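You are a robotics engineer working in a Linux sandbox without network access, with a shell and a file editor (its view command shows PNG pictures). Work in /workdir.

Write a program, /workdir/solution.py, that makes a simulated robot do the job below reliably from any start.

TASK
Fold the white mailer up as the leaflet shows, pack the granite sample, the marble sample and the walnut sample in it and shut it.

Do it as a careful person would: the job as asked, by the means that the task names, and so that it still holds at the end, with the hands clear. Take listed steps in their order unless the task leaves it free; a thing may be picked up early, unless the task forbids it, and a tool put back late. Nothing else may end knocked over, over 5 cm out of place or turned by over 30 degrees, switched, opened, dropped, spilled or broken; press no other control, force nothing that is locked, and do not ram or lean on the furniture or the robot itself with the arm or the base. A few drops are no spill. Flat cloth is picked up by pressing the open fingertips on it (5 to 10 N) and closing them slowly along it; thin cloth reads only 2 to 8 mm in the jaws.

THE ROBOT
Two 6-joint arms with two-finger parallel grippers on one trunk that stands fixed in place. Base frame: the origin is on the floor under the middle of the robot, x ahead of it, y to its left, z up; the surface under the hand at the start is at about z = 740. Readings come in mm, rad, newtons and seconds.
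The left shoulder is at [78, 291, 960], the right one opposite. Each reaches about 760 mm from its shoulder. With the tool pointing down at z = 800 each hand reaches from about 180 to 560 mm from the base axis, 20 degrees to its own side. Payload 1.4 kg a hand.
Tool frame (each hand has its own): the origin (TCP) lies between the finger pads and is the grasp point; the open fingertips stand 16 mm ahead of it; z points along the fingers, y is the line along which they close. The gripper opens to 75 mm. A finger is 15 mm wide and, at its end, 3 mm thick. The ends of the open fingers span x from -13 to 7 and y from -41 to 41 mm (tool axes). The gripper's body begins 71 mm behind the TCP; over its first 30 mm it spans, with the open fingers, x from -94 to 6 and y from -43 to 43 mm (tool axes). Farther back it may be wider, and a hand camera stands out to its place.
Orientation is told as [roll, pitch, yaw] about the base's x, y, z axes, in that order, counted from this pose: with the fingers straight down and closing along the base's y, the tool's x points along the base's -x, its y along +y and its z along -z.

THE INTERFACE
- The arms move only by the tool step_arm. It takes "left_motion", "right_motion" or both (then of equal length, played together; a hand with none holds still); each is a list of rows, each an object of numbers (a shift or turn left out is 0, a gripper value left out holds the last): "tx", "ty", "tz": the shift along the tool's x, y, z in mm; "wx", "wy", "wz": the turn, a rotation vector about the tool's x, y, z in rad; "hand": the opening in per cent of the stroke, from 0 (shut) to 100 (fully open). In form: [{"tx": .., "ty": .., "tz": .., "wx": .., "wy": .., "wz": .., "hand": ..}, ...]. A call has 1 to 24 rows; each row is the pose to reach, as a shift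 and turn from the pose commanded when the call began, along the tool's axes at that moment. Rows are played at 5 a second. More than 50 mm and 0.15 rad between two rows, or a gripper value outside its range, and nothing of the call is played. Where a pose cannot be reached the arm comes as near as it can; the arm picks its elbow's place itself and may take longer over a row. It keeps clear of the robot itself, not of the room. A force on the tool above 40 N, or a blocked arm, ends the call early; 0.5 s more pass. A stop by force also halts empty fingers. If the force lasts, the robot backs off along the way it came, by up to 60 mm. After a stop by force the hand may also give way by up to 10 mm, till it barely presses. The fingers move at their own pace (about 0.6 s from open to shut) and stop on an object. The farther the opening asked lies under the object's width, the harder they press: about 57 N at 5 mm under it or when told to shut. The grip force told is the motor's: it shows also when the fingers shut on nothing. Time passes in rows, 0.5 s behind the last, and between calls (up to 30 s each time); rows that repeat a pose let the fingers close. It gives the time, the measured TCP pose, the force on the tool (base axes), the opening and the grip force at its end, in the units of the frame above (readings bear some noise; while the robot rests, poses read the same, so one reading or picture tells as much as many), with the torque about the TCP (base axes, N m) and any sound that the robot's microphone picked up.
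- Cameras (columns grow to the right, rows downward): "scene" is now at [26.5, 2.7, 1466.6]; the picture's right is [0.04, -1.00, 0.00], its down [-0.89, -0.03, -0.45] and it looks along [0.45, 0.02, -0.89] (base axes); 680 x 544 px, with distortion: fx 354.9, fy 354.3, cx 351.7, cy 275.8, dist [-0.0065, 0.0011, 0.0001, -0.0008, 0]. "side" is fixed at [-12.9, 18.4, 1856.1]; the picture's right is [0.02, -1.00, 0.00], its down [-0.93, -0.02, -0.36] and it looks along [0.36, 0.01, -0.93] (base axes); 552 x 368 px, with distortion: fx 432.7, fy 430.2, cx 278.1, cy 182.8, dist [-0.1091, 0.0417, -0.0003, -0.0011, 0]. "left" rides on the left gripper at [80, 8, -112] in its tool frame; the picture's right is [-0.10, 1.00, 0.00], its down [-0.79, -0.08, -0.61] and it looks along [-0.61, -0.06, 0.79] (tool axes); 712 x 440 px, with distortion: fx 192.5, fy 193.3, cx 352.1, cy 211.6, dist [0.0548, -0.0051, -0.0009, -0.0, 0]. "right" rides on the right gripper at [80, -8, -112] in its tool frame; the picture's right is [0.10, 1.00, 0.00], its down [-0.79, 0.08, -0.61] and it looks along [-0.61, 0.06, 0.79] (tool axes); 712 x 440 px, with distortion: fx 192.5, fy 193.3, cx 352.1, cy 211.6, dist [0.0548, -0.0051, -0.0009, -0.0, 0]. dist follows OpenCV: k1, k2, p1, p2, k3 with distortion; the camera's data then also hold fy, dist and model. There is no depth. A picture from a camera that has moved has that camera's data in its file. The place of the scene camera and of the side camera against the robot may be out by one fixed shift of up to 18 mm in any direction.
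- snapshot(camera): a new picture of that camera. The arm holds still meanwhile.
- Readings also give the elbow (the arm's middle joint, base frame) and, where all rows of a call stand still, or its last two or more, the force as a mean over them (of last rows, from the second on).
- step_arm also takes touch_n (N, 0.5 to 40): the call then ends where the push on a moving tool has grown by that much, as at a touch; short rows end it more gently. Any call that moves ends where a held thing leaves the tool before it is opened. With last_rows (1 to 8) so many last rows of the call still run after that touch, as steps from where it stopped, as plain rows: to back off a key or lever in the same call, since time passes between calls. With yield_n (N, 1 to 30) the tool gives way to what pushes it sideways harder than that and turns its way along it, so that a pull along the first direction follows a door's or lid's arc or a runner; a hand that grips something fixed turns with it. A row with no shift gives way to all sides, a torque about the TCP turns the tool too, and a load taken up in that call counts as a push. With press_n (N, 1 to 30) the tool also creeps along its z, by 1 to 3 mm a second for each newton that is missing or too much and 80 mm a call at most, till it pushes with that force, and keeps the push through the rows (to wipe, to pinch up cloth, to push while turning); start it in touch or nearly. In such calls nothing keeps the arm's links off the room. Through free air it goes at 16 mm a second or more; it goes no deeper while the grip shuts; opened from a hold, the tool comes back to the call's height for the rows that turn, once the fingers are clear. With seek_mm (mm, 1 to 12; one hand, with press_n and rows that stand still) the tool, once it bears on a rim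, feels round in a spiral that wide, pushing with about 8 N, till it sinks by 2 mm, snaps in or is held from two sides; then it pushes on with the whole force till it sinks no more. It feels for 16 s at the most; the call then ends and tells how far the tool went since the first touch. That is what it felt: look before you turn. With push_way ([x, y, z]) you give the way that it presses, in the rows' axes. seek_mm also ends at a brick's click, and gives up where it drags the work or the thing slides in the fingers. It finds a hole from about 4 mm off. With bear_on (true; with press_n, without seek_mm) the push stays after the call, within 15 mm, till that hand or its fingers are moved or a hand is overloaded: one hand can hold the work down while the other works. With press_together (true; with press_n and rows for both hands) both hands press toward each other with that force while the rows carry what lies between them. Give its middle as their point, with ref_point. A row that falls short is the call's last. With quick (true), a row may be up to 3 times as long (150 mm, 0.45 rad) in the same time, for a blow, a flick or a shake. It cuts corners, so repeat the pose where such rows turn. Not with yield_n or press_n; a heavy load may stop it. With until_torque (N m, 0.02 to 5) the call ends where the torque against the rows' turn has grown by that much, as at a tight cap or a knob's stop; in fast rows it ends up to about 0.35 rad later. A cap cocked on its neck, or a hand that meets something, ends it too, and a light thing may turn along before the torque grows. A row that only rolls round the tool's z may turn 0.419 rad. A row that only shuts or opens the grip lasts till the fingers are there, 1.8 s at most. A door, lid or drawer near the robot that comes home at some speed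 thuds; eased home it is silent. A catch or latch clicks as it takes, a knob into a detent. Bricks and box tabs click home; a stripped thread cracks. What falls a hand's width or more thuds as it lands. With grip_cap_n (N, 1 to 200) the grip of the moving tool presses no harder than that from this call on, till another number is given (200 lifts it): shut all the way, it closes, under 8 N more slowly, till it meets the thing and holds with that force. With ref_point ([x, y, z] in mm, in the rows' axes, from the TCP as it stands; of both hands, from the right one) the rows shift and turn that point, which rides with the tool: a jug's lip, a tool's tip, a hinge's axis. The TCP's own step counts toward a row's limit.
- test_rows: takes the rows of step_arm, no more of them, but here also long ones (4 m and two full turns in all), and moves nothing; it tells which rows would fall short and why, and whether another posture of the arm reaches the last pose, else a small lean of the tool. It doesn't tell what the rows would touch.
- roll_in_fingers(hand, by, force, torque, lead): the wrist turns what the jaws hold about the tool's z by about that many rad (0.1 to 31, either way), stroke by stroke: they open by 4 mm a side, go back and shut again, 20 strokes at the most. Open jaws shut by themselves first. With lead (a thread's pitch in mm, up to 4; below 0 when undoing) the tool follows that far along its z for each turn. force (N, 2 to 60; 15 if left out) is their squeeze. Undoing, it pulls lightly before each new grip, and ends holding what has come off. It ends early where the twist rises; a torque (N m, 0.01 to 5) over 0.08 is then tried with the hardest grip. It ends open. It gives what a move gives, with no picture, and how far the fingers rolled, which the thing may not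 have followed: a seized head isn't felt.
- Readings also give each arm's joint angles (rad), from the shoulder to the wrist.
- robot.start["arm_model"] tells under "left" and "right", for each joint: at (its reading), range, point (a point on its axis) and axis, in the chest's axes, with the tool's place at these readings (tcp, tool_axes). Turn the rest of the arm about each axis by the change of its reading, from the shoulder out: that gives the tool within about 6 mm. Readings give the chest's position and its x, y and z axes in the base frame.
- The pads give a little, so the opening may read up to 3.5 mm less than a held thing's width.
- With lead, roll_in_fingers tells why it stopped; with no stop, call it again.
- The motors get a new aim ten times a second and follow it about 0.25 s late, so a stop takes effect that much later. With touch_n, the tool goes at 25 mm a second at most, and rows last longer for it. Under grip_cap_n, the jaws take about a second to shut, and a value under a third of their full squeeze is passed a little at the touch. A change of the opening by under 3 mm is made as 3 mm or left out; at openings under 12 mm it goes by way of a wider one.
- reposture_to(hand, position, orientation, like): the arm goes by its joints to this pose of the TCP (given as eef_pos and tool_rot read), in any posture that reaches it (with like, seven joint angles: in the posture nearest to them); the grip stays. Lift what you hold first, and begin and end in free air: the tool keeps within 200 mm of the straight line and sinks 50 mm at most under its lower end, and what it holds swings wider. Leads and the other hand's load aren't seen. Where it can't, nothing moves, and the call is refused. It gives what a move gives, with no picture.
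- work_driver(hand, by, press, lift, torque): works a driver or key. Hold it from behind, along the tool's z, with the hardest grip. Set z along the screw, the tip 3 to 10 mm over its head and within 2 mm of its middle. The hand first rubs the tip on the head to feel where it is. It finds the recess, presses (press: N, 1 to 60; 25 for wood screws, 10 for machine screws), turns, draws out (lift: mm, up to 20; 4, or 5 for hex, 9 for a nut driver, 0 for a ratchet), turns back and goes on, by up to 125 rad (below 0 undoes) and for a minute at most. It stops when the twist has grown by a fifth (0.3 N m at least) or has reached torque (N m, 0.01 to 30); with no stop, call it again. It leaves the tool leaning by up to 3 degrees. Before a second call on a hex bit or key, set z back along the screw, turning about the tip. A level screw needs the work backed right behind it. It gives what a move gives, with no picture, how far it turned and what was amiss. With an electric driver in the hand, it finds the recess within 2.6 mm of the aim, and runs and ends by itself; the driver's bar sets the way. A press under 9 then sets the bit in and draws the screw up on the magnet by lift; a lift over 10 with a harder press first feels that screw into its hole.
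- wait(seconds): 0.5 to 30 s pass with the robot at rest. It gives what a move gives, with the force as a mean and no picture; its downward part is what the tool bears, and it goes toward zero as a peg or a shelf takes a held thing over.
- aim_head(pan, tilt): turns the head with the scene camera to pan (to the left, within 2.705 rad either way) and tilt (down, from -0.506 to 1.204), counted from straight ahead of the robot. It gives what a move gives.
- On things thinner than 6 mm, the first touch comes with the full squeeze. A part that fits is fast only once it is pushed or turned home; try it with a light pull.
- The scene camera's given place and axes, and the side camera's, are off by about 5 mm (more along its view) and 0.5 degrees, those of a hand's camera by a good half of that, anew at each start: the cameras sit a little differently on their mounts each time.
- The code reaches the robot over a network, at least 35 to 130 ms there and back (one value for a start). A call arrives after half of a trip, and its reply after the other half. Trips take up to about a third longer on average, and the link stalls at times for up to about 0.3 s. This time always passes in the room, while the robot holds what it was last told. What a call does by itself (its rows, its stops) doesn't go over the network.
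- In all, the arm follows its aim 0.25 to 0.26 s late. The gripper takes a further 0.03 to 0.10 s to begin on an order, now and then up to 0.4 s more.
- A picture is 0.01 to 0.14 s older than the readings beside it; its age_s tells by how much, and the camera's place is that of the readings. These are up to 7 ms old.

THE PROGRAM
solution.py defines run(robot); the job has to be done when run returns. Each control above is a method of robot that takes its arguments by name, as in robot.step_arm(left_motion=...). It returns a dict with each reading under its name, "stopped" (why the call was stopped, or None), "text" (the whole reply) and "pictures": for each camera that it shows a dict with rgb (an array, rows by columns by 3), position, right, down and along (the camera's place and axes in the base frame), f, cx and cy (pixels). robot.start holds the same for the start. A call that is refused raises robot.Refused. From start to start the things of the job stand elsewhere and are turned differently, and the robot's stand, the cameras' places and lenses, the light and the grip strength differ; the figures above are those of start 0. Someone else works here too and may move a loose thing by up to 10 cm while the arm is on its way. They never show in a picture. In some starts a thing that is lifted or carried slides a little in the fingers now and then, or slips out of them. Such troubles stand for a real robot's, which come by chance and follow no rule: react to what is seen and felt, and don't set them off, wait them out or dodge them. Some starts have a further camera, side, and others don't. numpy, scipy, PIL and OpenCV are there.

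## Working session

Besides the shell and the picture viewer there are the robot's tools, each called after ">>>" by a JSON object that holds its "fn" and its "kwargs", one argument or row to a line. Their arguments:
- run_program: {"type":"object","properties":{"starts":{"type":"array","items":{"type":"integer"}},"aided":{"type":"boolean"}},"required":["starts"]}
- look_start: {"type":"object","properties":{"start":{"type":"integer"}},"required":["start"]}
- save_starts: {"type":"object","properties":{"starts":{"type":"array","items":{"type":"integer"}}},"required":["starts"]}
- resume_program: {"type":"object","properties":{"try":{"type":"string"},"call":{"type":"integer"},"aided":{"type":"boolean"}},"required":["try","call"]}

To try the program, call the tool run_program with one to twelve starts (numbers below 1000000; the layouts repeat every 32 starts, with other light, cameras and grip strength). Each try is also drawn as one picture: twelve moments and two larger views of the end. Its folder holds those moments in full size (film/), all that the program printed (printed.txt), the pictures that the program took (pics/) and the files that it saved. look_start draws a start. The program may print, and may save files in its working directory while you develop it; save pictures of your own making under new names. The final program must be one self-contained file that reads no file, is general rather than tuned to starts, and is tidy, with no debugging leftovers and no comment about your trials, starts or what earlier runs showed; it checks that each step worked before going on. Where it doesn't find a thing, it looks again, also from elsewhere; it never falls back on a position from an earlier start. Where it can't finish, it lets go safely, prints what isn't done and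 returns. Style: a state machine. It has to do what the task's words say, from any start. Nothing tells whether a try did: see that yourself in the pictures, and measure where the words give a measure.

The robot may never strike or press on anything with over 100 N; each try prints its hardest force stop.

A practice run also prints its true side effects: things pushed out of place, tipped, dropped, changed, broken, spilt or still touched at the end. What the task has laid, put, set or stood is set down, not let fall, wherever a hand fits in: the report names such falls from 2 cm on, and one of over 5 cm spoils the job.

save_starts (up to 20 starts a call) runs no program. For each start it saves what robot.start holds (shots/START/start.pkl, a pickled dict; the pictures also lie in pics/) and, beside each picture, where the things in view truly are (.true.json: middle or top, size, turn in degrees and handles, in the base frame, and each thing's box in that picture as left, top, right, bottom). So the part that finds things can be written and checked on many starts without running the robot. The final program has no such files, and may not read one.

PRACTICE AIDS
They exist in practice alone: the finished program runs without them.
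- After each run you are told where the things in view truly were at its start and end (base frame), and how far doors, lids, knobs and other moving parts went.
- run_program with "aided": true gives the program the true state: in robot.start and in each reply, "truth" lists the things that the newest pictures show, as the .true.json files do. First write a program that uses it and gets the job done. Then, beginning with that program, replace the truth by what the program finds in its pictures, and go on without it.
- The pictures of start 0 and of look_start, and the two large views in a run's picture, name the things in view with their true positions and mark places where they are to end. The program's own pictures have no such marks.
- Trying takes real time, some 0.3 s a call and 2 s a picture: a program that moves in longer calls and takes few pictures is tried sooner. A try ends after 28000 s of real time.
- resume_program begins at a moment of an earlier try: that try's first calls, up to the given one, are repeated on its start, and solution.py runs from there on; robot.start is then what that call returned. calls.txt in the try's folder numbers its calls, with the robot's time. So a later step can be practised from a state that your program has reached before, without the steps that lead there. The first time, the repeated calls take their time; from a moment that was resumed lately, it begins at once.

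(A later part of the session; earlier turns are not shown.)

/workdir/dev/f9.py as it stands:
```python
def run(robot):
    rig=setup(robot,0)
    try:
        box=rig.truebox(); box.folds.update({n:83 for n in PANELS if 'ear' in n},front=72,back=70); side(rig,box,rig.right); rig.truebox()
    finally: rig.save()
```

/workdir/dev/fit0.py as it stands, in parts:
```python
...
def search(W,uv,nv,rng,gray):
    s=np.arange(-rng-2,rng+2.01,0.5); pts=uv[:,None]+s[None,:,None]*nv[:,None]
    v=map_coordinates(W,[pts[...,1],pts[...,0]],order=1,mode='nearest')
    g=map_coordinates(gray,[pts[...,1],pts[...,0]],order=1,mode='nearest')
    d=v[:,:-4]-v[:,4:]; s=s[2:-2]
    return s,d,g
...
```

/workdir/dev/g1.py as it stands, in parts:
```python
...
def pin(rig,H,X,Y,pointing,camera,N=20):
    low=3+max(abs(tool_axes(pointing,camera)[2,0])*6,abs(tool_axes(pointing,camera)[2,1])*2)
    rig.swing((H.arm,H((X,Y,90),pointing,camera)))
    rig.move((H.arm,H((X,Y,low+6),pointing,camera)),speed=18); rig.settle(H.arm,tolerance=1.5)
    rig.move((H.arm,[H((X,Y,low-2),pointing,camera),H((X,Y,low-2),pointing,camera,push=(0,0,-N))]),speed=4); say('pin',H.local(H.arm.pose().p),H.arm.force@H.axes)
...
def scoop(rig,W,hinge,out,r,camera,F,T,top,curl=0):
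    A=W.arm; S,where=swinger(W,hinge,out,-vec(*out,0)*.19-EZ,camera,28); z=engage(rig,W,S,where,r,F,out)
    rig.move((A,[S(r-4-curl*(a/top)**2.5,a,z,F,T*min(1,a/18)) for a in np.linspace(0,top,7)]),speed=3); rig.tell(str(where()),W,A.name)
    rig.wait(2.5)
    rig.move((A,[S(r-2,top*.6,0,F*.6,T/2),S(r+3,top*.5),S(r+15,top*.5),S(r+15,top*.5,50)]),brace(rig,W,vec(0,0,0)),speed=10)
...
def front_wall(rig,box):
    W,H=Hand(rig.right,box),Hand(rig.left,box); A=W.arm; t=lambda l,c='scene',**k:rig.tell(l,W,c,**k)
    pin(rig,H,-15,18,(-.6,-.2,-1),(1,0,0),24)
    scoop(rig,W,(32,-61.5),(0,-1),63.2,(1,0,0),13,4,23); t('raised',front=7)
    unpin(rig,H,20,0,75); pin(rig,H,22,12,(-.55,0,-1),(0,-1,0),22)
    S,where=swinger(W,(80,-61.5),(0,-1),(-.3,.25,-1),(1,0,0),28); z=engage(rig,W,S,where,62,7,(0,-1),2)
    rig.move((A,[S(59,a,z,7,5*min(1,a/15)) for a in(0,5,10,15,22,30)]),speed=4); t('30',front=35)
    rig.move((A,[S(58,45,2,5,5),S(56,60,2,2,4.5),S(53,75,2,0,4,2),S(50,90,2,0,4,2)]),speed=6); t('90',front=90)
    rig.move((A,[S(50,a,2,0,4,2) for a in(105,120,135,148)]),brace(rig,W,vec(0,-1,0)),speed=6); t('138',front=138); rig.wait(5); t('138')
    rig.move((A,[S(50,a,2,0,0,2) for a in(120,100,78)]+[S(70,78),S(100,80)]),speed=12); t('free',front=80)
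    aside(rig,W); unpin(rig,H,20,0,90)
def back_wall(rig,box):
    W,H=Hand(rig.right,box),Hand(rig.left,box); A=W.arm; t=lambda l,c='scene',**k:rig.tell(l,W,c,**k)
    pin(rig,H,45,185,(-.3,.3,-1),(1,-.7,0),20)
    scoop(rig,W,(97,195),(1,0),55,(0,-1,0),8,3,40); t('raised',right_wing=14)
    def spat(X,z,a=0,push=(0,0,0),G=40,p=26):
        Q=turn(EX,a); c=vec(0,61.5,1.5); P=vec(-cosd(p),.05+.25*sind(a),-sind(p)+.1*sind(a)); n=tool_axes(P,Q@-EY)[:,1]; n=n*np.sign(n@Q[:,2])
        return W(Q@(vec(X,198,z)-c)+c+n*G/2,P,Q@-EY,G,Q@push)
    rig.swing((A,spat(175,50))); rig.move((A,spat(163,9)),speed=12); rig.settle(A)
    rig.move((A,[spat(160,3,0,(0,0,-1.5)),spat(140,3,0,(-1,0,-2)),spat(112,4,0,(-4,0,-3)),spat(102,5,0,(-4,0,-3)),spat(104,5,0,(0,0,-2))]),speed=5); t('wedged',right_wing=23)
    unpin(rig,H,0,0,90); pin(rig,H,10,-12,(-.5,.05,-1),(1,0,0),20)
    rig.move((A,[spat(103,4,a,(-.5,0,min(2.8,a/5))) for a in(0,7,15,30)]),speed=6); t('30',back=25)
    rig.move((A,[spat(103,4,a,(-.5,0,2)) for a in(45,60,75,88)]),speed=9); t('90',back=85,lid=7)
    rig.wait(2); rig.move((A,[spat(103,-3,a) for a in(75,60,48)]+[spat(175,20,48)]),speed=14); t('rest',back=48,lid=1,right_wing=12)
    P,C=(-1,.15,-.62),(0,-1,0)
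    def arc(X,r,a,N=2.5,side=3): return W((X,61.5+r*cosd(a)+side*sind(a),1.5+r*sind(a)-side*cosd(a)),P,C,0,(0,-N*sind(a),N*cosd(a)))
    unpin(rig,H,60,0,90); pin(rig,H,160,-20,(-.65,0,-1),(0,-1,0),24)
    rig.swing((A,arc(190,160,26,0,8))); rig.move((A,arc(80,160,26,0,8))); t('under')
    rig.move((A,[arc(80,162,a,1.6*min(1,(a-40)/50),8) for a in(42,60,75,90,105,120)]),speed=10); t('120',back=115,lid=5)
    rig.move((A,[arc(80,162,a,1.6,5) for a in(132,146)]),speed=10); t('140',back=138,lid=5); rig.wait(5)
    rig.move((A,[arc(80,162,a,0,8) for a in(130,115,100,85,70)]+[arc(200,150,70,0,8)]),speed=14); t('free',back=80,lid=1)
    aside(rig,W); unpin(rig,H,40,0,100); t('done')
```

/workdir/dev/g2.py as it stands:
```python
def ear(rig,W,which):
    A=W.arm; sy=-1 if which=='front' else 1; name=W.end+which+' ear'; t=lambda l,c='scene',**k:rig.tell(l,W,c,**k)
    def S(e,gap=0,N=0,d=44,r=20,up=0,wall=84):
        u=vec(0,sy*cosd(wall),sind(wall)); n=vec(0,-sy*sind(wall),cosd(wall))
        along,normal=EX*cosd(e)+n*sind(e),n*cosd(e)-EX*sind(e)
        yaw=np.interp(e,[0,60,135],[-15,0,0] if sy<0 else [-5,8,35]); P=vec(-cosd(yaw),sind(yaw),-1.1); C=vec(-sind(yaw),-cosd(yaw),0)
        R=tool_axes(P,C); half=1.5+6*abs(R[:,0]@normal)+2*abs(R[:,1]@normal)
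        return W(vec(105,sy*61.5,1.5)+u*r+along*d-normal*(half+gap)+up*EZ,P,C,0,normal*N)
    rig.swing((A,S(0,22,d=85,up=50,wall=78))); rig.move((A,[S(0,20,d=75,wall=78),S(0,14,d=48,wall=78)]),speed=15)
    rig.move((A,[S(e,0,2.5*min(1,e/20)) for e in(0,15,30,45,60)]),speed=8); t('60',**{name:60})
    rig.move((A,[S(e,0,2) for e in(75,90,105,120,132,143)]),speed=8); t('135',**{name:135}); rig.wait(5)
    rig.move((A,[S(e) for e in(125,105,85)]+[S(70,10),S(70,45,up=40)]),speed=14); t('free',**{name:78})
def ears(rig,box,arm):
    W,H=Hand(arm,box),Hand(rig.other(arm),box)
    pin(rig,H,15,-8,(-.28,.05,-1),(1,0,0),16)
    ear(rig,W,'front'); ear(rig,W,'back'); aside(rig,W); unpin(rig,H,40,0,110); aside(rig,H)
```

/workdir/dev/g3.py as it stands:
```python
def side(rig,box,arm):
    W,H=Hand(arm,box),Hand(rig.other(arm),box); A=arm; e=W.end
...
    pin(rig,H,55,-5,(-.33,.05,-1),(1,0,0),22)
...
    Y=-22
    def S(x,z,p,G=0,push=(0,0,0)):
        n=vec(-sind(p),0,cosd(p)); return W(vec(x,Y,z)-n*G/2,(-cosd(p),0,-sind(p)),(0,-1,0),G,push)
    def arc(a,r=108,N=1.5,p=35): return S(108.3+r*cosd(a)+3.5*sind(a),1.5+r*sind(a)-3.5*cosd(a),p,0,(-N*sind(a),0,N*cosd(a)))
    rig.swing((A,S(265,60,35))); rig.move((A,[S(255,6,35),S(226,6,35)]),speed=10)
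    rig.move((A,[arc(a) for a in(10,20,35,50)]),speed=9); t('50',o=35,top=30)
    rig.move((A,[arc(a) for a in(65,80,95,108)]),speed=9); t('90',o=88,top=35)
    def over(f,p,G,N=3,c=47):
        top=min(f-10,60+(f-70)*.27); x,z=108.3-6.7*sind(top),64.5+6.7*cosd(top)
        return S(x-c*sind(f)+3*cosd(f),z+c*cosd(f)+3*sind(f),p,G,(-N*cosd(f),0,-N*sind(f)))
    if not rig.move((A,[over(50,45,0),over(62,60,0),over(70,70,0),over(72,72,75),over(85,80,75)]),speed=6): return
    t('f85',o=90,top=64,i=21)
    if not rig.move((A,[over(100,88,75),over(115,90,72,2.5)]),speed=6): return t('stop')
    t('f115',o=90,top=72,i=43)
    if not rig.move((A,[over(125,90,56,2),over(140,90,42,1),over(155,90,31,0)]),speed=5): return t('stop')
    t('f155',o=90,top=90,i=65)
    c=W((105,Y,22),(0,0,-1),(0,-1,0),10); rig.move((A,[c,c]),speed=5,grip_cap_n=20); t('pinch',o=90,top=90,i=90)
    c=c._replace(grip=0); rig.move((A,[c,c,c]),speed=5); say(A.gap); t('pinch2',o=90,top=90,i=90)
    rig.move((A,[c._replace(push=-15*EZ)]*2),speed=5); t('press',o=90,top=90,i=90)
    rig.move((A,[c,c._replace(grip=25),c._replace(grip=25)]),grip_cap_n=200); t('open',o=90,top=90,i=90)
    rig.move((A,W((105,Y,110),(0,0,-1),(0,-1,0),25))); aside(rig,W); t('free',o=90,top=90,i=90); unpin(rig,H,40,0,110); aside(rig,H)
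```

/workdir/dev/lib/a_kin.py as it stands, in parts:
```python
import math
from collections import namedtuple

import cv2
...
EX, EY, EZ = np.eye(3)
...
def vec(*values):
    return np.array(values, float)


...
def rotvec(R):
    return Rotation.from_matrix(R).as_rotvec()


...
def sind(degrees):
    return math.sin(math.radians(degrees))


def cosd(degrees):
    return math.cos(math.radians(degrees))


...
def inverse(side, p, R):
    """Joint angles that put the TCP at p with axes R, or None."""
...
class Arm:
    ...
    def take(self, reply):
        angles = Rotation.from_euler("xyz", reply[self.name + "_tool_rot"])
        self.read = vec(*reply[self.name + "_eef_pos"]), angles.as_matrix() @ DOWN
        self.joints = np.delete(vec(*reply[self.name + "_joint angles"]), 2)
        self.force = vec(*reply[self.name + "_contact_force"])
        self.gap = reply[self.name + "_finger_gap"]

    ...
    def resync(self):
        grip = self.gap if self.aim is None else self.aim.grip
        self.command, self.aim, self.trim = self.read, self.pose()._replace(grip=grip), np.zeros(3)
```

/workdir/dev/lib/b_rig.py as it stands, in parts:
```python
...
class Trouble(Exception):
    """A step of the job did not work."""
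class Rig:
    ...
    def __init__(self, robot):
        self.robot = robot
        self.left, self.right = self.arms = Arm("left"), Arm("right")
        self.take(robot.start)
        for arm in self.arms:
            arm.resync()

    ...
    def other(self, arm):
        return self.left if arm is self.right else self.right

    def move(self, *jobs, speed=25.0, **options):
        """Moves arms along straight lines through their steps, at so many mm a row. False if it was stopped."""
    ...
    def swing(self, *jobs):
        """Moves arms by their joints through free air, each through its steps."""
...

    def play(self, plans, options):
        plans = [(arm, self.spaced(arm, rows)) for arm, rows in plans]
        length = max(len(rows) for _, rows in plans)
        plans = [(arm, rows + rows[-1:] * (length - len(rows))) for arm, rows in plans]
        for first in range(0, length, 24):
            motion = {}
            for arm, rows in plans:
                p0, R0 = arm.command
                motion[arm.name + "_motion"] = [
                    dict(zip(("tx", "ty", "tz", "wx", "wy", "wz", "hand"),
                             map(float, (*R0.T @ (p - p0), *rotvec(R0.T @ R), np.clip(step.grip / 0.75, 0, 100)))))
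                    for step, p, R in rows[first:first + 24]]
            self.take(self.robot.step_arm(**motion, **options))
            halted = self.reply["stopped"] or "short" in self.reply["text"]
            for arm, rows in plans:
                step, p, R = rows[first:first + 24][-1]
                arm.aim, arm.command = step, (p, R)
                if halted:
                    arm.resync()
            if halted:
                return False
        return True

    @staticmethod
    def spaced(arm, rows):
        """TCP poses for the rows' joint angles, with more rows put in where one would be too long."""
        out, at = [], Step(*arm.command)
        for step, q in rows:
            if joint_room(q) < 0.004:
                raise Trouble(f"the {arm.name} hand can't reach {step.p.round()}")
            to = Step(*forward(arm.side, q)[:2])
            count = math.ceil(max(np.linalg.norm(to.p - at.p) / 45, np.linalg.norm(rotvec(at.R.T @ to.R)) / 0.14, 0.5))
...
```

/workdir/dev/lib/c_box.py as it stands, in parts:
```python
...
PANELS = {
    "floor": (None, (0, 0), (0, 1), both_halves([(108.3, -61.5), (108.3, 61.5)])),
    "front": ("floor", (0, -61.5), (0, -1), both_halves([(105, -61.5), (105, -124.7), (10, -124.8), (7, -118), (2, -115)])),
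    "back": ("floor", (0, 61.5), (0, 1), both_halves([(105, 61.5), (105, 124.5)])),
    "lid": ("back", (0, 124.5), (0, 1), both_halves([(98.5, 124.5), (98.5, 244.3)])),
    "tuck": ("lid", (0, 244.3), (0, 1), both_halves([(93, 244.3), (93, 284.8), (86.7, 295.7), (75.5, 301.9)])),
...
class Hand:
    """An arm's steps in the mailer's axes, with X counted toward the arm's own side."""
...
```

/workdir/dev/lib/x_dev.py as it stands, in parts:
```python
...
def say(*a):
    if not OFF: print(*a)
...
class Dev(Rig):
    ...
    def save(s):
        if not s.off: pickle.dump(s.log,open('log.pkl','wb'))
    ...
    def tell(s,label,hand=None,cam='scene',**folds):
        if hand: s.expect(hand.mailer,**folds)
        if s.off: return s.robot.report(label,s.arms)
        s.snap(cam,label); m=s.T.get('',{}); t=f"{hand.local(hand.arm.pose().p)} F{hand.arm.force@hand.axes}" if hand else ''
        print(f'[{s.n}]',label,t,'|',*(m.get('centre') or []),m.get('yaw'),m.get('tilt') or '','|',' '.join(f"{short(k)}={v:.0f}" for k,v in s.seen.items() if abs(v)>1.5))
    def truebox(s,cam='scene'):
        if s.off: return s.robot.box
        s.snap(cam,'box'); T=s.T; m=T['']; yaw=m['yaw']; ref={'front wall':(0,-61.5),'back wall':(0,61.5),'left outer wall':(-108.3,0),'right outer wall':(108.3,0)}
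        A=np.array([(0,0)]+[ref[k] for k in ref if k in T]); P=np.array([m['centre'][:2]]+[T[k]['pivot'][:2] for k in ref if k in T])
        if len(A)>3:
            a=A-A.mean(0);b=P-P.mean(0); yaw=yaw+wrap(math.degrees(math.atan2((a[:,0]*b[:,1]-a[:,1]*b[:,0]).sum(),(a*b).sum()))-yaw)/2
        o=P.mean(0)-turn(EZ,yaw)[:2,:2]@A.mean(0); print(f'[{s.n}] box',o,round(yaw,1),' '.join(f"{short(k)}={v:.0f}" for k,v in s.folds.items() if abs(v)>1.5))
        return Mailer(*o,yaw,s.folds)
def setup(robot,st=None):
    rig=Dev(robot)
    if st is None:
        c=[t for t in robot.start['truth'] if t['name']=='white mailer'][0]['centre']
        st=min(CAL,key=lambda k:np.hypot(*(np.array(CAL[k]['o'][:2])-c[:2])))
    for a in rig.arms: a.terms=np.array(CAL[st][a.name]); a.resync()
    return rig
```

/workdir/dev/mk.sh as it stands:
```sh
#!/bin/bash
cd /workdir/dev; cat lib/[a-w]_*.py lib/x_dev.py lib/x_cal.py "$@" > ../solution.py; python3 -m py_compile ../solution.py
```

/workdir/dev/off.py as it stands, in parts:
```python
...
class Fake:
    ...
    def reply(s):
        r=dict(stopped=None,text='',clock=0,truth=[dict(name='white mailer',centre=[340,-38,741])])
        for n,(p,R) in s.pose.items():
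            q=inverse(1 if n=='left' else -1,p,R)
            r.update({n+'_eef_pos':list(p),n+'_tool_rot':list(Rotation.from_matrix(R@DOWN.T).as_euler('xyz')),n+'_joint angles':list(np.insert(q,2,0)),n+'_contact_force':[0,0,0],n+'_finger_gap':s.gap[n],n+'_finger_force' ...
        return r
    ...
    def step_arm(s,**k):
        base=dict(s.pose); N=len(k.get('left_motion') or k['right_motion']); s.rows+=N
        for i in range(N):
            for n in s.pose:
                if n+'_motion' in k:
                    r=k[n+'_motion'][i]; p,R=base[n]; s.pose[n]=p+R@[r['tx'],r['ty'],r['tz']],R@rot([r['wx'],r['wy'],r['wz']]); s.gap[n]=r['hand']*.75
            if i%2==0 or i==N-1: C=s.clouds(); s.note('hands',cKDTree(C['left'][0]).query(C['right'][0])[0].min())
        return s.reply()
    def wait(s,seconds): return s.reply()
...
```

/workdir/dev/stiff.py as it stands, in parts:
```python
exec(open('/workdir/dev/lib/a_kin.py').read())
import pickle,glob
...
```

```bash
cd /workdir
cd dev; python3 - <<'E'
s=open('g1.py').read()
s=s.replace("pin(rig,H,160,-20,(-.65,0,-1),(0,-1,0),24)","pin(rig,H,166,-35,(-.7,0,-1),(0,-1,0),24)").replace("for a in(132,146)]),speed=10); t('140',back=138,lid=5); rig.wait(5)","for a in(135,150)]),speed=10); t('140',back=143,lid=8); rig.wait(10)").replace("t('138',front=138); rig.wait(5); t('138')","t('138',front=143); rig.wait(10)")
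for k in("; t('30',front=35)","; t('90',front=90)","; t('30',back=25)","; t('under')","; t('120',back=115,lid=5)","; t('done')"): s=s.replace(k,'')
open('g1.py','w').write(s)
s=open('g2.py').read()
s=s.replace("; t('60',**{name:60})","").replace("r=20,up=0","r=15,up=0").replace("; t('135',**{name:135})","").replace("def ears(rig,box,arm):","def ears(rig,box,arm,last=False):").replace("ear(rig,W,'back'); aside","ear(rig,W,'back')\n    if last: upright(rig,W)\n    aside")
s+="""def upright(rig,W):
    A=W.arm; P,C=(-.7,.2,-1),(.3,-1,0); t=lambda l,c='scene',**k:rig.tell(l,W,c,**k)
    rig.swing((A,W((95,-105,100),P,C))); rig.move((A,[W((85,-105,42),P,C),W((85,-64,42),P,C,0,(0,2.5,0))]),speed=10); t('front',front=92)
    rig.move((A,[W((85,-100,42),P,C),W((190,-100,110),P,C)]),speed=15)
    P,C=(-1,.15,-.62),(0,-1,0)
    rig.swing((A,W((220,40,150),P,C))); rig.move((A,[W((200,150,150),P,C),W((80,150,150),P,C)])); rig.move((A,W((80,62,150),P,C)),speed=12); t('back',back=92,front=84)
    rig.move((A,[W((80,120,150),P,C),W((200,120,150),P,C)]),speed=15); t('up',back=84)
"""
open('g2.py','w').write(s)
s=open('g3.py').read()
s=s.replace("; t('50',o=35,top=30)","")
s=s.replace("rig.move((A,[c,c]),speed=5,grip_cap_n=20); t('pinch',o=90,top=90,i=90)","rig.move((A,[c,c]),speed=5,grip_cap_n=30); t('pinch',o=90,top=90,i=90)")
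open('g3.py','w').write(s)
open('f9.py','w').write("""def run(robot):
    rig=setup(robot,0)
    try:
        front_wall(rig,rig.truebox()); back_wall(rig,rig.truebox())
        box=rig.truebox(); ears(rig,box,rig.left); ears(rig,box,rig.right,True)
        side(rig,rig.truebox(),rig.right); rig.truebox()
    finally: rig.save()
""")
E
./mk.sh g1.py g2.py g3.py f9.py; python3 off.py 384 -3 -88 | cut -c1-100 | grep '~\|=\|rror\|Trou'
```

```text
[38.7 78.7 38. ] [[0.5, -0.2, -0.8], [-0.0, 0.2, -1.0]] hands=15
138 [[0.5, -0.0, -0.9], [-0.3, 0.2, -0.9]] hands=20
wedged [[0.3, 0.3, -0.9], [-0.9, 0.1, -0.3]] r table=-3 r.finger~rw
90 [[0.4, 0.0, -0.9], [-0.9, 0.3, -0.3]] r table=7 r.finger~rw
back [[0.3, 0.0, -1.0], [-0.8, 0.1, -0.5]] r.finger~lid r.finger~rw
90 [[0.3, 0.0, -0.9], [-0.8, -0.0, -0.6]] r.body~rw
f85 [[0.3, 0.0, -0.9], [-0.2, 0.0, -1.0]] r.body~lid r.body~tuck r.body~rw
f115 [[0.3, 0.0, -0.9], [-0.0, 0.0, -1.0]] r.body~lid r.finger~rw r.body~rw
f155 [[0.3, 0.0, -0.9], [-0.0, -0.0, -1.0]] r.body~lid r.finger~rfe r.finger~rbe r.body~rw r.finger~
pinch [[0.3, 0.0, -0.9], [0.0, 0.0, -1.0]] r.body~lid r.finger~rfe r.finger~rbe r.body~rw r.finger~r
pinch2 [[0.3, 0.0, -0.9], [0.0, 0.0, -1.0]] r.body~lid r.finger~rfe r.finger~rbe r.body~rw r.finger~
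press [[0.3, 0.0, -0.9], [0.0, 0.0, -1.0]] r.body~lid r.finger~rfe r.finger~rbe r.body~rw r.finger~r
open [[0.3, 0.0, -0.9], [0.0, 0.0, -1.0]] r.body~lid r.finger~rfe r.finger~rbe r.body~rw
```

```bash
cd /workdir/dev; sed -i 's/Y=-22$/Y=-42/' g3.py; ./mk.sh g1.py g2.py g3.py f9.py; python3 off.py 384 -3 -88 | cut -c1-100 | grep 'body\|rror\|Trou'
```

```text
(no output)
```

>>> {"fn": "resume_program", "kwargs": {
  "try": "019_start0",
  "call": 9,
  "aided": true
}}

```text
start 0: the program ran to its end; ended at 411 s after 188 calls; force stops 0; side effects: sample box right inner is still touched; picture: runs/034_start0/film.png
truly, at the start (base frame, mm): white mailer middle [340.0, -38.0, 741.0], turned -83.0 degrees; granite sample middle [283.0, 331.0, 749.0], turned -8.0 degrees; white mailer inside top [344.0, -37.0, 743.0], turned -83.0 degrees; marble sample middle [475.0, 270.0, 749.0], turned -80.0 degrees; walnut sample middle [514.0, -388.0, 749.0], turned 160.0 degrees; white mailer right front ear middle [266.0, -180.0, 741.0], turned to -0.0 degrees (shut 90.0, open 0.0); white mailer right outer wall middle [358.0, -176.0, 741.0], turned to 0.0 degrees (shut 90.0, open 0.0); white mailer right wall top middle [362.0, -211.0, 741.0], turned to 0.0 degrees (shut 90.0, open 0.0); white mailer front wall middle [248.0, -49.0, 741.0], turned to 0.0 degrees (shut 90.0, open 0.0); white mailer left inner wall middle [313.0, 170.0, 741.0], turned to 0.0 degrees (shut 90.0, open 0.0); white mailer right inner wall middle [366.0, -245.0, 741.0], turned to 0.0 degrees (shut 90.0, open 0.0); white mailer left wall top middle [318.0, 136.0, 741.0], turned to 0.0 degrees (shut 90.0, open 0.0); white mailer left outer wall middle [322.0,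 101.0, 741.0], turned to 0.0 degrees (shut 90.0, open 0.0); white mailer right back ear middle [448.0, -157.0, 741.0], turned to 0.0 degrees (shut 90.0, open 0.0); white mailer left front ear middle [232.0, 82.0, 741.0], turned to -0.0 degrees (shut 90.0, open 0.0); white mailer back wall middle [432.0, -26.0, 741.0], turned to -0.0 degrees (shut 90.0, open 0.0)
truly, at the end (base frame, mm): white mailer middle [364.0, -35.0, 759.0], turned -73.0 degrees; granite sample middle [283.0, 331.0, 749.0], turned -8.0 degrees; white mailer inside top [367.0, -34.0, 761.0], turned -73.0 degrees; marble sample middle [475.0, 270.0, 749.0], turned -80.0 degrees; walnut sample middle [514.0, -388.0, 749.0], turned 160.0 degrees; white mailer right inner wall middle [407.0, -197.0, 846.0], turned to -3.7 degrees (shut 90.0, open 0.0); white mailer right wall top middle [407.0, -187.0, 813.0], turned to 38.8 degrees (shut 90.0, open 0.0); white mailer right front ear middle [354.0, -151.0, 802.0], turned to 75.9 degrees (shut 90.0, open 0.0); white mailer right outer wall middle [401.0, -162.0, 790.0], turned to 32.9 degrees (shut 90.0, open 0.0); white mailer left lid wing middle [409.0, 117.0, 873.0], turned to 0.5 degrees (shut 90.0, open 0.0); white mailer right back ear middle [436.0, -123.0, 812.0], turned to 80.0 degrees (shut 90.0, open 0.0); white mailer right lid wing middle [471.0, -113.0, 898.0], turned to 23.1 degrees (shut 90.0, open 0.0); white mailer left inner wall middle [302.0, 164.0, 746.0], turned to 0.5 degrees (shut 90.0, open 0.0); white mailer left wall top middle [312.0, 131.0, 747.0], turned to 0.7 degrees (shut 90.0, open 0.0); white mailer left back ear middle [371.0, 87.0, 789.0], turned to 76.9 degrees (shut 90.0, open 0.0); white mailer left outer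 wall middle [323.0, 98.0, 748.0], turned to 4.1 degrees (shut 90.0, open 0.0)
truly, parts that move: white mailer right front ear turns from 90 (shut) to 0 (open) degrees: -0 at the start, -17.1 to 143.6 on the way, 75.9 at the end; white mailer right outer wall turns from 90 (shut) to 0 (open) degrees: 0 at the start, 0 to 86.8 on the way, 32.9 at the end; white mailer right wall top turns from 90 (shut) to 0 (open) degrees: 0 at the start, 0 to 135.6 on the way, 38.8 at the end; white mailer front wall turns from 90 (shut) to 0 (open) degrees: 0 at the start, 0 to 142.5 on the way, 79.2 at the end; white mailer left inner wall turns from 90 (shut) to 0 (open) degrees: 0 at the start, 0 to 0.5 on the way, 0.5 at the end; white mailer right inner wall turns from 90 (shut) to 0 (open) degrees: 0 at the start, -16 to 14.9 on the way, -3.7 at the end; white mailer left wall top turns from 90 (shut) to 0 (open) degrees: 0 at the start, 0 to 0.7 on the way, 0.7 at the end; white mailer left outer wall turns from 90 (shut) to 0 (open) degrees: 0 at the start, -0.1 to 8 on the way, 4.1 at the end
=80 back=71 lfe=85 rw=23 rfe=84 lbe=77
[134] front [ 85.9 -78.8  44.7] F[  6.3 -11.6  12.2] | 377.0 9.0 741.0 -87.0  | front=92 rfe=84 back=71 lfe=85 lbe=77 rbe=80 lid=5
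   [138] ['the left forearm leant on something, up to 4 N']
[139] back [ 83.4  73.1 149.5] F[-0.5  8.7 -0.4] | 377.0 9.0 741.0 -87.0  | rw=23 front=85 back=88 lfe=85 lid=4 lbe=77 tuck=-4 rfe=84 rbe=80
[141] up [203.2 120.  148.9] F[-4.1 -9.   0.5] | 377.0 9.0 741.0 -87.0  | front=85 back=81 lfe=85 lbe=77 rw=23 rfe=84 lid=4 rbe=80
[145] box [376.7   9. ] -87.0 rfe=84 lfe=85 lbe=77 rbe=80 front=85 back=81 lid=4 rw=23 tuck=-4
pin [59.1 -7.9  0.4] [ 0.2 -0.3 26.3]
engage z=-1.3 [135.8  -0.7  -1.7] F[ 6.7  2.  11.3]  [128.9  -0.3  -0.7] F[4.1 1.1 2.5]
[160] [103.6  41.3  68.4] [172.4  -6.7  71. ] F[ 0.4 -0.6 -1.5] | 377.0 9.0 741.0 -87.0  | lfe=85 lbe=77 front=85 rt=18 rfe=84 back=81 rbe=80 rw=23
[163] raised [233.3  -8.7  98.6] F[ 0.2 -0.3 -0.9] | 377.0 9.0 741.0 -87.0  | lfe=85 lbe=77 front=85 back=81 rt=18 rw=23 lid=4
[168] 90 [ 80.6 -42.2 105.5] F[0.8 1.2 0.6] | 377.0 9.0 741.0 -87.0  | ri=7 lfe=85 rt=36 lbe=77 rfe=89 front=84 ro=87 back=76 rbe=89
[170] f85 [100.1 -41.6  65.7] F[ 3.1 -5.   3.2] | 377.0 9.0 741.0 -87.0  | rfe=84 ri=8 lfe=85 lbe=77 rt=92 ro=40 front=84 back=77 rbe=80
[172] f115 [107.5 -42.2  48.4] F[ 3.4 -2.4  3.6] | 377.0 9.0 741.0 -87.0  | rfe=84 ri=8 lfe=85 ro=29 lbe=77 rt=102 front=84 rbe=80 back=77
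[174] f155 [125.8 -45.2  35.8] F[ 2.4  4.1 27. ] | 377.0 9.0 741.0 -87.0  | rfe=68 ri=-16 lfe=85 ro=20 rt=134 lbe=77 front=85 rbe=80 back=79
[176] pinch [127.7 -45.6  34.2] F[ 2.3  3.8 27.9] | 377.0 9.0 741.0 -87.0  | rfe=68 ri=-13 lfe=85 ro=18 rt=133 lbe=77 front=86 rbe=80 back=78
36.4
[178] pinch2 [127.7 -45.7  34. ] F[ 1.7  4.3 29.2] | 377.0 9.0 741.0 -87.0  | rfe=68 ri=-13 lfe=85 ro=18 rt=133 lbe=77 front=86 rbe=80 back=78
[180] press [128.7 -47.   30.4] F[ 2.2  5.4 36.4] | 377.0 9.0 741.0 -87.0  | rfe=67 ri=-13 lfe=85 ro=17 rt=133 lbe=77 front=86 rbe=80 back=78
[182] open [127.2 -45.7  34.2] F[ 3.1  5.6 26.9] | 377.0 9.0 741.0 -87.0  | rfe=67 ri=-16 lfe=85 ro=17 rt=136 lbe=77 front=86 rbe=80 back=78
   [183] ['stopped in row 4 (right hand): the held thing left the tool; the commanded pose is now the measured one']
[185] free [209.3 -19.5 130.3] F[-7.9  5.9 -7.6] | 386.0 -9.0 758.0 -82.0 8 | ri=-4 lfe=85 lbe=77 lo=8 front=79 rt=32 back=78 rfe=76 ro=31 rbe=80
[188] box [364. -35.] -73.0 ri=-4 rt=39 rfe=76 lfe=85 lo=4 ro=33 lbe=77 rbe=80 front=79 back=78 lid=4 rw=23 tuck=-4
```

```bash
cd /workdir; head -32 runs/034_start0/printed.txt | cut -c1-170 | grep -v '^engage'
```

```text
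[1] box [382.4  -1.5] -89.8 
pin [-9.7 14.4 -0.8] [ 1.  -0.2 27.1]
[14] [58.  22.1 21.8] [  30.5 -101.5   24.4] F[  0.8 -12.6  -3.4] | 383.0 -1.0 741.0 -90.0  | front=19
[17] raised [  31.5 -125.1   66.5] F[-2.3  2.4 -2.3] | 383.0 -1.0 741.0 -90.0  | front=6
pin [25.9  8.8 -1.4] [ 0.8 -1.4 26.3]
[33] 138 [80.5 -9.4 35.1] F[ 2.2 -7.2 13.2] | 383.0 -2.0 741.0 -90.0  | front=141 rfe=-11 lfe=-11
[36] free [ 79.3 -65.6  99.7] F[-0.8  0.7 -3.6] | 383.0 -2.0 741.0 -90.0  | front=84 rfe=-5 lfe=-5
[39] box [383.2  -1.6] -89.7 rfe=-5 lfe=-5 front=84
pin [ 49.  179.   -1.9] [ 0.6  0.  23. ]
[52] [50.6 35.9 29.6] [124.2 195.1  32.2] F[ 5.7 12.5  0.2] | 383.0 -2.0 742.0 -90.0  | rw=30
[55] raised [149.2 193.5  74.3] F[ 0.7 -7.3 -0.7] | 383.0 -2.0 742.0 -90.0  | rw=13
[61] wedged [108.9 209.9  19.5] F[11.3 -5.3  6.5] | 385.0 1.0 742.0 -88.0  | rw=15
pin [ 16.2 -15.2  -0.6] [ 0.9 -0.6 27.3]
[69] 90 [ 97.4  50.  139.2] F[4.  3.2 1.5] | 375.0 10.0 741.0 -86.0  | rw=46 front=84 back=73 lid=9 lfe=-5 rfe=-5
[72] rest [165.9 126.3 127. ] F[-0.5  1.8 -3.2] | 375.0 10.0 741.0 -86.0  | front=84 back=32 rw=23 lfe=-5 rfe=-5
pin [168.7 -36.2  -0. ] [ 4.9 -0.8 29.1]
[83] 140 [ 82.9 -72.9  87.3] F[-0.9  2.1  2.9] | 375.0 10.0 742.0 -86.0  | rw=24 lfe=-5 lbe=-4 rfe=-5 lid=17 front=84
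[87] free [203.4 121.8 138.1] F[-3.7 -8.3  0.9] | 375.0 10.0 742.0 -87.0  | lfe=-5 rw=23 front=84 back=81
[90] box [375.   9.] -86.0 rfe=-5 lfe=-5 front=84 back=81 lid=17 rw=23
pin [17.6 -8.8  1.5] [-0.6  0.  21.8]
[103] free [170.3 -40.4  57.7] F[-0.5  0.8 -2.4] | 375.0 10.0 741.0 -86.0  | front=79 lfe=85 back=80 rfe=-5 lid=6
[110] free [170.5  37.6  57.5] F[-0.2  0.2 -1.9] | 376.0 9.0 741.0 -87.0  | front=79 lbe=77 back=76 lfe=85 rfe=-5
pin [16.9 -9.3  1.9] [ 2.1 -2.4 22.6]
[124] free [170.  -38.5  57.5] F[-0.9  4.4 -2.6] | 376.0 9.0 741.0 -87.0  | front=79 rfe=84 back=70 lfe=85 lbe=77 lid=5
[131] free [170.8  39.3  57.2] F[-0.3  5.5 -1.3] | 376.0 9.0 741.0 -87.0  | front=79 rbe=80 back=71 lfe=85 rw=23 rfe=84 lbe=77
[134] front [ 85.9 -78.8  44.7] F[  6.3 -11.6  12.2] | 377.0 9.0 741.0 -87.0  | front=92 rfe=84 back=71 lfe=85 lbe=77 rbe=80 lid=5
   [138] ['the left forearm leant on something, up to 4 N']
[139] back [ 83.4  73.1 149.5] F[-0.5  8.7 -0.4] | 377.0 9.0 741.0 -87.0  | rw=23 front=85 back=88 lfe=85 lid=4 lbe=77 tuck=-4 rfe=84 rbe=80
[141] up [203.2 120.  148.9] F[-4.1 -9.   0.5] | 377.0 9.0 741.0 -87.0  | front=85 back=81 lfe=85 lbe=77 rw=23 rfe=84 lid=4 rbe=80
```

View /workdir/runs/034_start0/film.png

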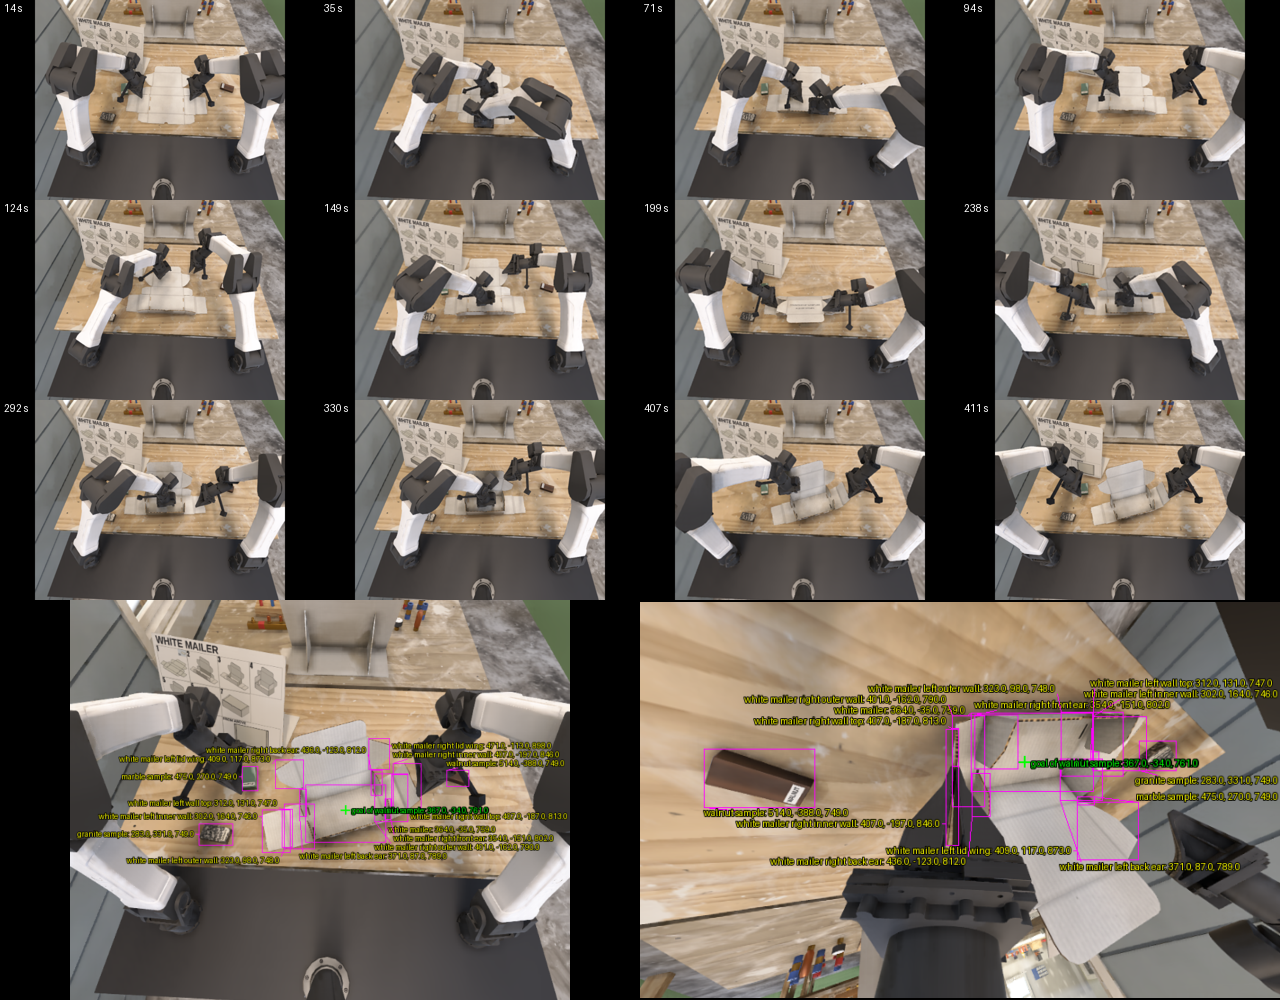

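```bash
cd /workdir
cd dev; cat > g3.py <<'E'
def go(rig,*a,**k):
    if not rig.move(*a,**k): raise Trouble('stopped')
def side(rig,box,arm):
    W,H=Hand(arm,box),Hand(rig.other(arm),box); A=arm; e=W.end
    def t(l,c=arm.name,o=0,top=0,i=0): rig.tell(l,W,c,**{e+'outer':o,e+'top':top,e+'inner':i})
    pin(rig,H,55,-15,(-.33,.15,-1),(1,0,0),22)
    scoop(rig,W,(108.3,-10),(1,0),133,(0,-1,0),5,1.2,38,15); t('raised',top=18)
    Y=-25
    def S(x,z,p,G=0,push=(0,0,0)):
        n=vec(-sind(p),0,cosd(p)); return W(vec(x,Y,z)-n*G/2,(-cosd(p),.36*sind(p)**2,-sind(p)),(0,-1,0),G,push)
    def arc(a,p=35,G=0,r=108,N=1.5): return S(108.3+r*cosd(a)+2*sind(a),1.5+r*sind(a)-2*cosd(a),p,G,(-N*sind(a),0,N*cosd(a)))
    rig.swing((A,S(265,60,35))); go(rig,(A,[S(255,6,35),S(226,6,35)]),speed=10)
    go(rig,(A,[arc(10),arc(20),arc(35),arc(50,38,20),arc(65,48,50),arc(80,60,75),arc(95,72,75),arc(108,84,75)]),speed=9); t('90',o=88,top=35)
    def over(f,p,G,N=3,c=47):
        top=min(f-10,60+(f-70)*.27); x,z=108.3-6.7*sind(top),64.5+6.7*cosd(top)
        return S(x-c*sind(f)+3*cosd(f),z+c*cosd(f)+3*sind(f),p,G,(-N*cosd(f),0,-N*sind(f)))
    go(rig,(A,[over(55,88,75),over(70,90,75),over(85,90,75)]),speed=6); t('f85',o=90,top=64,i=21)
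    go(rig,(A,[over(100,90,75),over(115,90,72,2.5)]),speed=6); t('f115',o=90,top=72,i=43)
    go(rig,(A,[over(125,90,56,2),over(140,90,42,1),over(155,90,31,0)]),speed=5); t('f155',o=90,top=90,i=65)
    c=S(100,22,90,10); go(rig,(A,[c,c]),speed=5,grip_cap_n=30); t('pinch',o=90,top=90,i=90)
    c=c._replace(grip=0); go(rig,(A,[c,c,c]),speed=5); say(A.gap); t('pinch2',o=90,top=90,i=90)
    go(rig,(A,[c._replace(push=-15*EZ)]*2),speed=5); t('press',o=90,top=90,i=90)
    rig.move((A,[c,c._replace(grip=25),c._replace(grip=25)]),grip_cap_n=200); t('open',o=90,top=90,i=90)
    rig.move((A,S(92,110,90,25))); t('free',o=90,top=90,i=90)
E
cat > f9.py <<'E'
def run(robot):
    rig=setup(robot,0)
    try:
        box=rig.truebox(); box.folds.update({n:83 for n in PANELS if 'ear' in n},front=85,back=81,lid=4); box.folds['right wing']=23; side(rig,box,rig.right); rig.truebox()
    finally: rig.save()
E
./mk.sh g1.py g2.py g3.py f9.py; python3 off.py 377 9 -87 | cut -c1-100 | grep 'body\|=\|rror\|Trou'
```

```text
90 [[0.3, 0.1, -0.9], [-0.1, 0.3, -0.9]] r table=20
```

>>> {"fn": "resume_program", "kwargs": {
  "try": "034_start0",
  "call": 154,
  "aided": true
}}

```text
start 0: the program crashed; ended at 389 s after 26 calls; force stops 0; side effects: sample box is still touched; sample box right side is still touched; sample box right inner is still touched; picture: runs/035_start0/film.png
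truly, at the start (base frame, mm): white mailer middle [340.0, -38.0, 741.0], turned -83.0 degrees; granite sample middle [283.0, 331.0, 749.0], turned -8.0 degrees; white mailer inside top [344.0, -37.0, 743.0], turned -83.0 degrees; marble sample middle [475.0, 270.0, 749.0], turned -80.0 degrees; walnut sample middle [514.0, -388.0, 749.0], turned 160.0 degrees; white mailer right front ear middle [266.0, -180.0, 741.0], turned to -0.0 degrees (shut 90.0, open 0.0); white mailer right outer wall middle [358.0, -176.0, 741.0], turned to 0.0 degrees (shut 90.0, open 0.0); white mailer right wall top middle [362.0, -211.0, 741.0], turned to 0.0 degrees (shut 90.0, open 0.0); white mailer front wall middle [248.0, -49.0, 741.0], turned to 0.0 degrees (shut 90.0, open 0.0); white mailer left inner wall middle [313.0, 170.0, 741.0], turned to 0.0 degrees (shut 90.0, open 0.0); white mailer right inner wall middle [366.0, -245.0, 741.0], turned to 0.0 degrees (shut 90.0, open 0.0); white mailer left wall top middle [318.0, 136.0, 741.0], turned to 0.0 degrees (shut 90.0, open 0.0); white mailer left outer wall middle [322.0, 101.0, 741.0], turned to 0.0 degrees (shut 90.0, open 0.0); white mailer right back ear middle [448.0, -157.0, 741.0], turned to 0.0 degrees (shut 90.0, open 0.0); white mailer left front ear middle [232.0, 82.0, 741.0], turned to -0.0 degrees (shut 90.0, open 0.0); white mailer back wall middle [432.0, -26.0, 741.0], turned to -0.0 degrees (shut 90.0, open 0.0)
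truly, at the end (base frame, mm): white mailer middle [377.0, 9.0, 741.0], turned -87.0 degrees; granite sample middle [283.0, 331.0, 749.0], turned -8.0 degrees; white mailer inside top [381.0, 9.0, 743.0], turned -87.0 degrees; marble sample middle [475.0, 270.0, 749.0], turned -80.0 degrees; walnut sample middle [514.0, -388.0, 749.0], turned 160.0 degrees; white mailer right front ear middle [345.0, -98.0, 775.0], turned to 89.8 degrees (shut 90.0, open 0.0); white mailer right inner wall middle [382.0, -77.0, 783.0], turned to 101.3 degrees (shut 90.0, open 0.0); white mailer right wall top middle [383.0, -96.0, 807.0], turned to 44.7 degrees (shut 90.0, open 0.0); white mailer right outer wall middle [383.0, -99.0, 773.0], turned to 90.2 degrees (shut 90.0, open 0.0); white mailer left front ear middle [333.0, 114.0, 775.0], turned to 85.3 degrees (shut 90.0, open 0.0); white mailer right back ear middle [423.0, -92.0, 777.0], turned to 91.9 degrees (shut 90.0, open 0.0); white mailer front wall middle [312.0, 5.0, 773.0], turned to 83.5 degrees (shut 90.0, open 0.0); white mailer left back ear middle [411.0, 122.0, 776.0], turned to 77.1 degrees (shut 90.0, open 0.0); white mailer left outer wall middle [368.0, 149.0, 742.0], turned to 0.0 degrees (shut 90.0, open 0.0); white mailer back wall middle [444.0, 13.0, 773.0], turned to 78.6 degrees (shut 90.0, open 0.0); white mailer left wall top middle [366.0, 184.0, 742.0], turned to 0.5 degrees (shut 90.0, open 0.0)
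truly, parts that move: white mailer right front ear turns from 90 (shut) to 0 (open) degrees: -0 at the start, -17.1 to 143.6 on the way, 89.8 at the end; white mailer right outer wall turns from 90 (shut) to 0 (open) degrees: 0 at the start, 0 to 90.4 on the way, 90.2 at the end; white mailer right wall top turns from 90 (shut) to 0 (open) degrees: 0 at the start, 0 to 65.5 on the way, 44.7 at the end; white mailer front wall turns from 90 (shut) to 0 (open) degrees: 0 at the start, 0 to 142.5 on the way, 83.5 at the end; white mailer left inner wall turns from 90 (shut) to 0 (open) degrees: 0 at the start, 0 to 0 on the way, -0 at the end; white mailer right inner wall turns from 90 (shut) to 0 (open) degrees: 0 at the start, -1.3 to 101.3 on the way, 101.3 at the end; white mailer left wall top turns from 90 (shut) to 0 (open) degrees: 0 at the start, 0 to 0.6 on the way, 0.5 at the end; white mailer left outer wall turns from 90 (shut) to 0 (open) degrees: 0 at the start, -0.1 to 0.1 on the way, 0 at the end
[1] box [376.7   9. ] -87.0 rw=23 rfe=84 lfe=85 rbe=80
pin [ 58.9 -20.   -0.2] [ 0.3 -0.9 26.7]
engage z=-1.0 [136.7  -0.9  -2.1] F[ 8.   1.9 13. ]  [129.   -0.1  -0.3] F[4.7 2.6 2. ]
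[14] [104.2  41.2  68.7] [173.   -8.9  71.3] F[ 0.2 -0.7 -1.9] | 377.0 9.0 741.0 -87.0  | lfe=85 front=85 lbe=77 rt=18 rfe=84 rbe=80 back=81 rw=23
[17] raised [232.7  -9.2  99.1] F[-0.4  0.3 -2.6] | 377.0 9.0 741.0 -87.0  | lfe=85 front=85 lbe=77 back=81 rt=18 rw=23 lid=4
[21] 90 [111.2 -25.9 102.8] F[0.  2.2 0.4] | 377.0 9.0 741.0 -87.0  | ri=8 lfe=85 rt=37 front=84 lbe=77 rfe=90 ro=90 back=77 rw=23 rbe=92
[23] f85 [ 93.1 -26.5  75.4] F[-0.1  0.4  3.2] | 377.0 9.0 741.0 -87.0  | rt=66 ri=18 lfe=85 rfe=90 ro=90 front=84 lbe=77 rbe=98 back=78 rw=23
[25] f115 [ 96.7 -26.5  49.9] F[-0.3 -0.2  5.3] | 377.0 9.0 741.0 -87.0  | rfe=90 rt=56 ri=61 ro=90 lfe=85 front=84 rbe=96 lbe=77 back=78
   [26] ['stopped in row 7 (right hand): the held thing left the tool; the commanded pose is now the measured one']
Traceback (most recent call last):
  File "solution.py", line 554, in run
    box=rig.truebox(); box.folds.update({n:83 for n in PANELS if 'ear' in n},front=85,back=81,lid=4); box.folds['right wing']=23; side(rig,box,rig.right); rig.truebox()
                                                                                                                                  ~~~~^^^^^^^^^^^^^^^^^^^
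  File "solution.py", line 545, in side
    go(rig,(A,[over(125,90,56,2),over(140,90,42,1),over(155,90,31,0)]),speed=5); t('f155',o=90,top=90,i=65)
    ~~^^^^^^^^^^^^^^^^^^^^^^^^^^^^^^^^^^^^^^^^^^^^^^^^^^^^^^^^^^^^^^^^^^^^^^^^^
  File "solution.py", line 528, in go
    if not rig.move(*a,**k): raise Trouble('stopped')
                             ^^^^^^^^^^^^^^^^^^^^^^^^
<run_path>.Trouble: stopped
```

```bash
cd /workdir/dev; python3 - <<'E'
s=open('lib/b_rig.py').read()
i=s.index("    def play("); j=s.index("    @staticmethod")
s=s[:i]+'''    def play(self, plans, options):
        """Plays rows of (step, joint angles). A call that ends because card slid off the fingers is taken up again."""
        plans = [(arm, self.spaced(arm, rows)) for arm, rows in plans]
        length = max(len(rows) for _, rows in plans)
        plans = [(arm, rows + rows[-1:] * (length - len(rows))) for arm, rows in plans]
        for first in range(0, length, 24):
            motion = {}
            for arm, rows in plans:
                p0, R0 = arm.command
                motion[arm.name + "_motion"] = [
                    dict(zip(("tx", "ty", "tz", "wx", "wy", "wz", "hand"),
                             map(float, (*R0.T @ (p - p0), *rotvec(R0.T @ R), np.clip(step.grip / 0.75, 0, 100)))))
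                    for step, p, R in rows[first:first + 24]]
            self.take(self.robot.step_arm(**motion, **options))
            halted = self.reply["stopped"] or "short" in self.reply["text"]
            for arm, rows in plans:
                step, p, R = rows[first:first + 24][-1]
                arm.aim, arm.command = step, (p, R)
                if halted:
                    arm.resync()
            lost = re.search(r"row (\\d+).*held thing left", self.reply["text"])
            if lost and not self.carrying:
                done = min(first + int(lost[1]), length - 1)
                return self.play([(arm, [(step, inverse(arm.side, p, R)) for step, p, R in rows[done:]])
                                  for arm, rows in plans], options)
            if halted:
                return False
        return True

'''+s[j:]
s=s.replace("        self.robot = robot\n","        self.robot = robot\n        self.carrying = False\n")
open('lib/b_rig.py','w').write(s)
s=open('lib/a_kin.py').read().replace("import math\n","import math\nimport re\n"); open('lib/a_kin.py','w').write(s)
s=open('g3.py').read().replace("raise Trouble('stopped')","rig.tell('STOP'); raise SystemExit"); open('g3.py','w').write(s)
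E
./mk.sh g1.py g2.py g3.py f9.py
```

```text
(no output)
```

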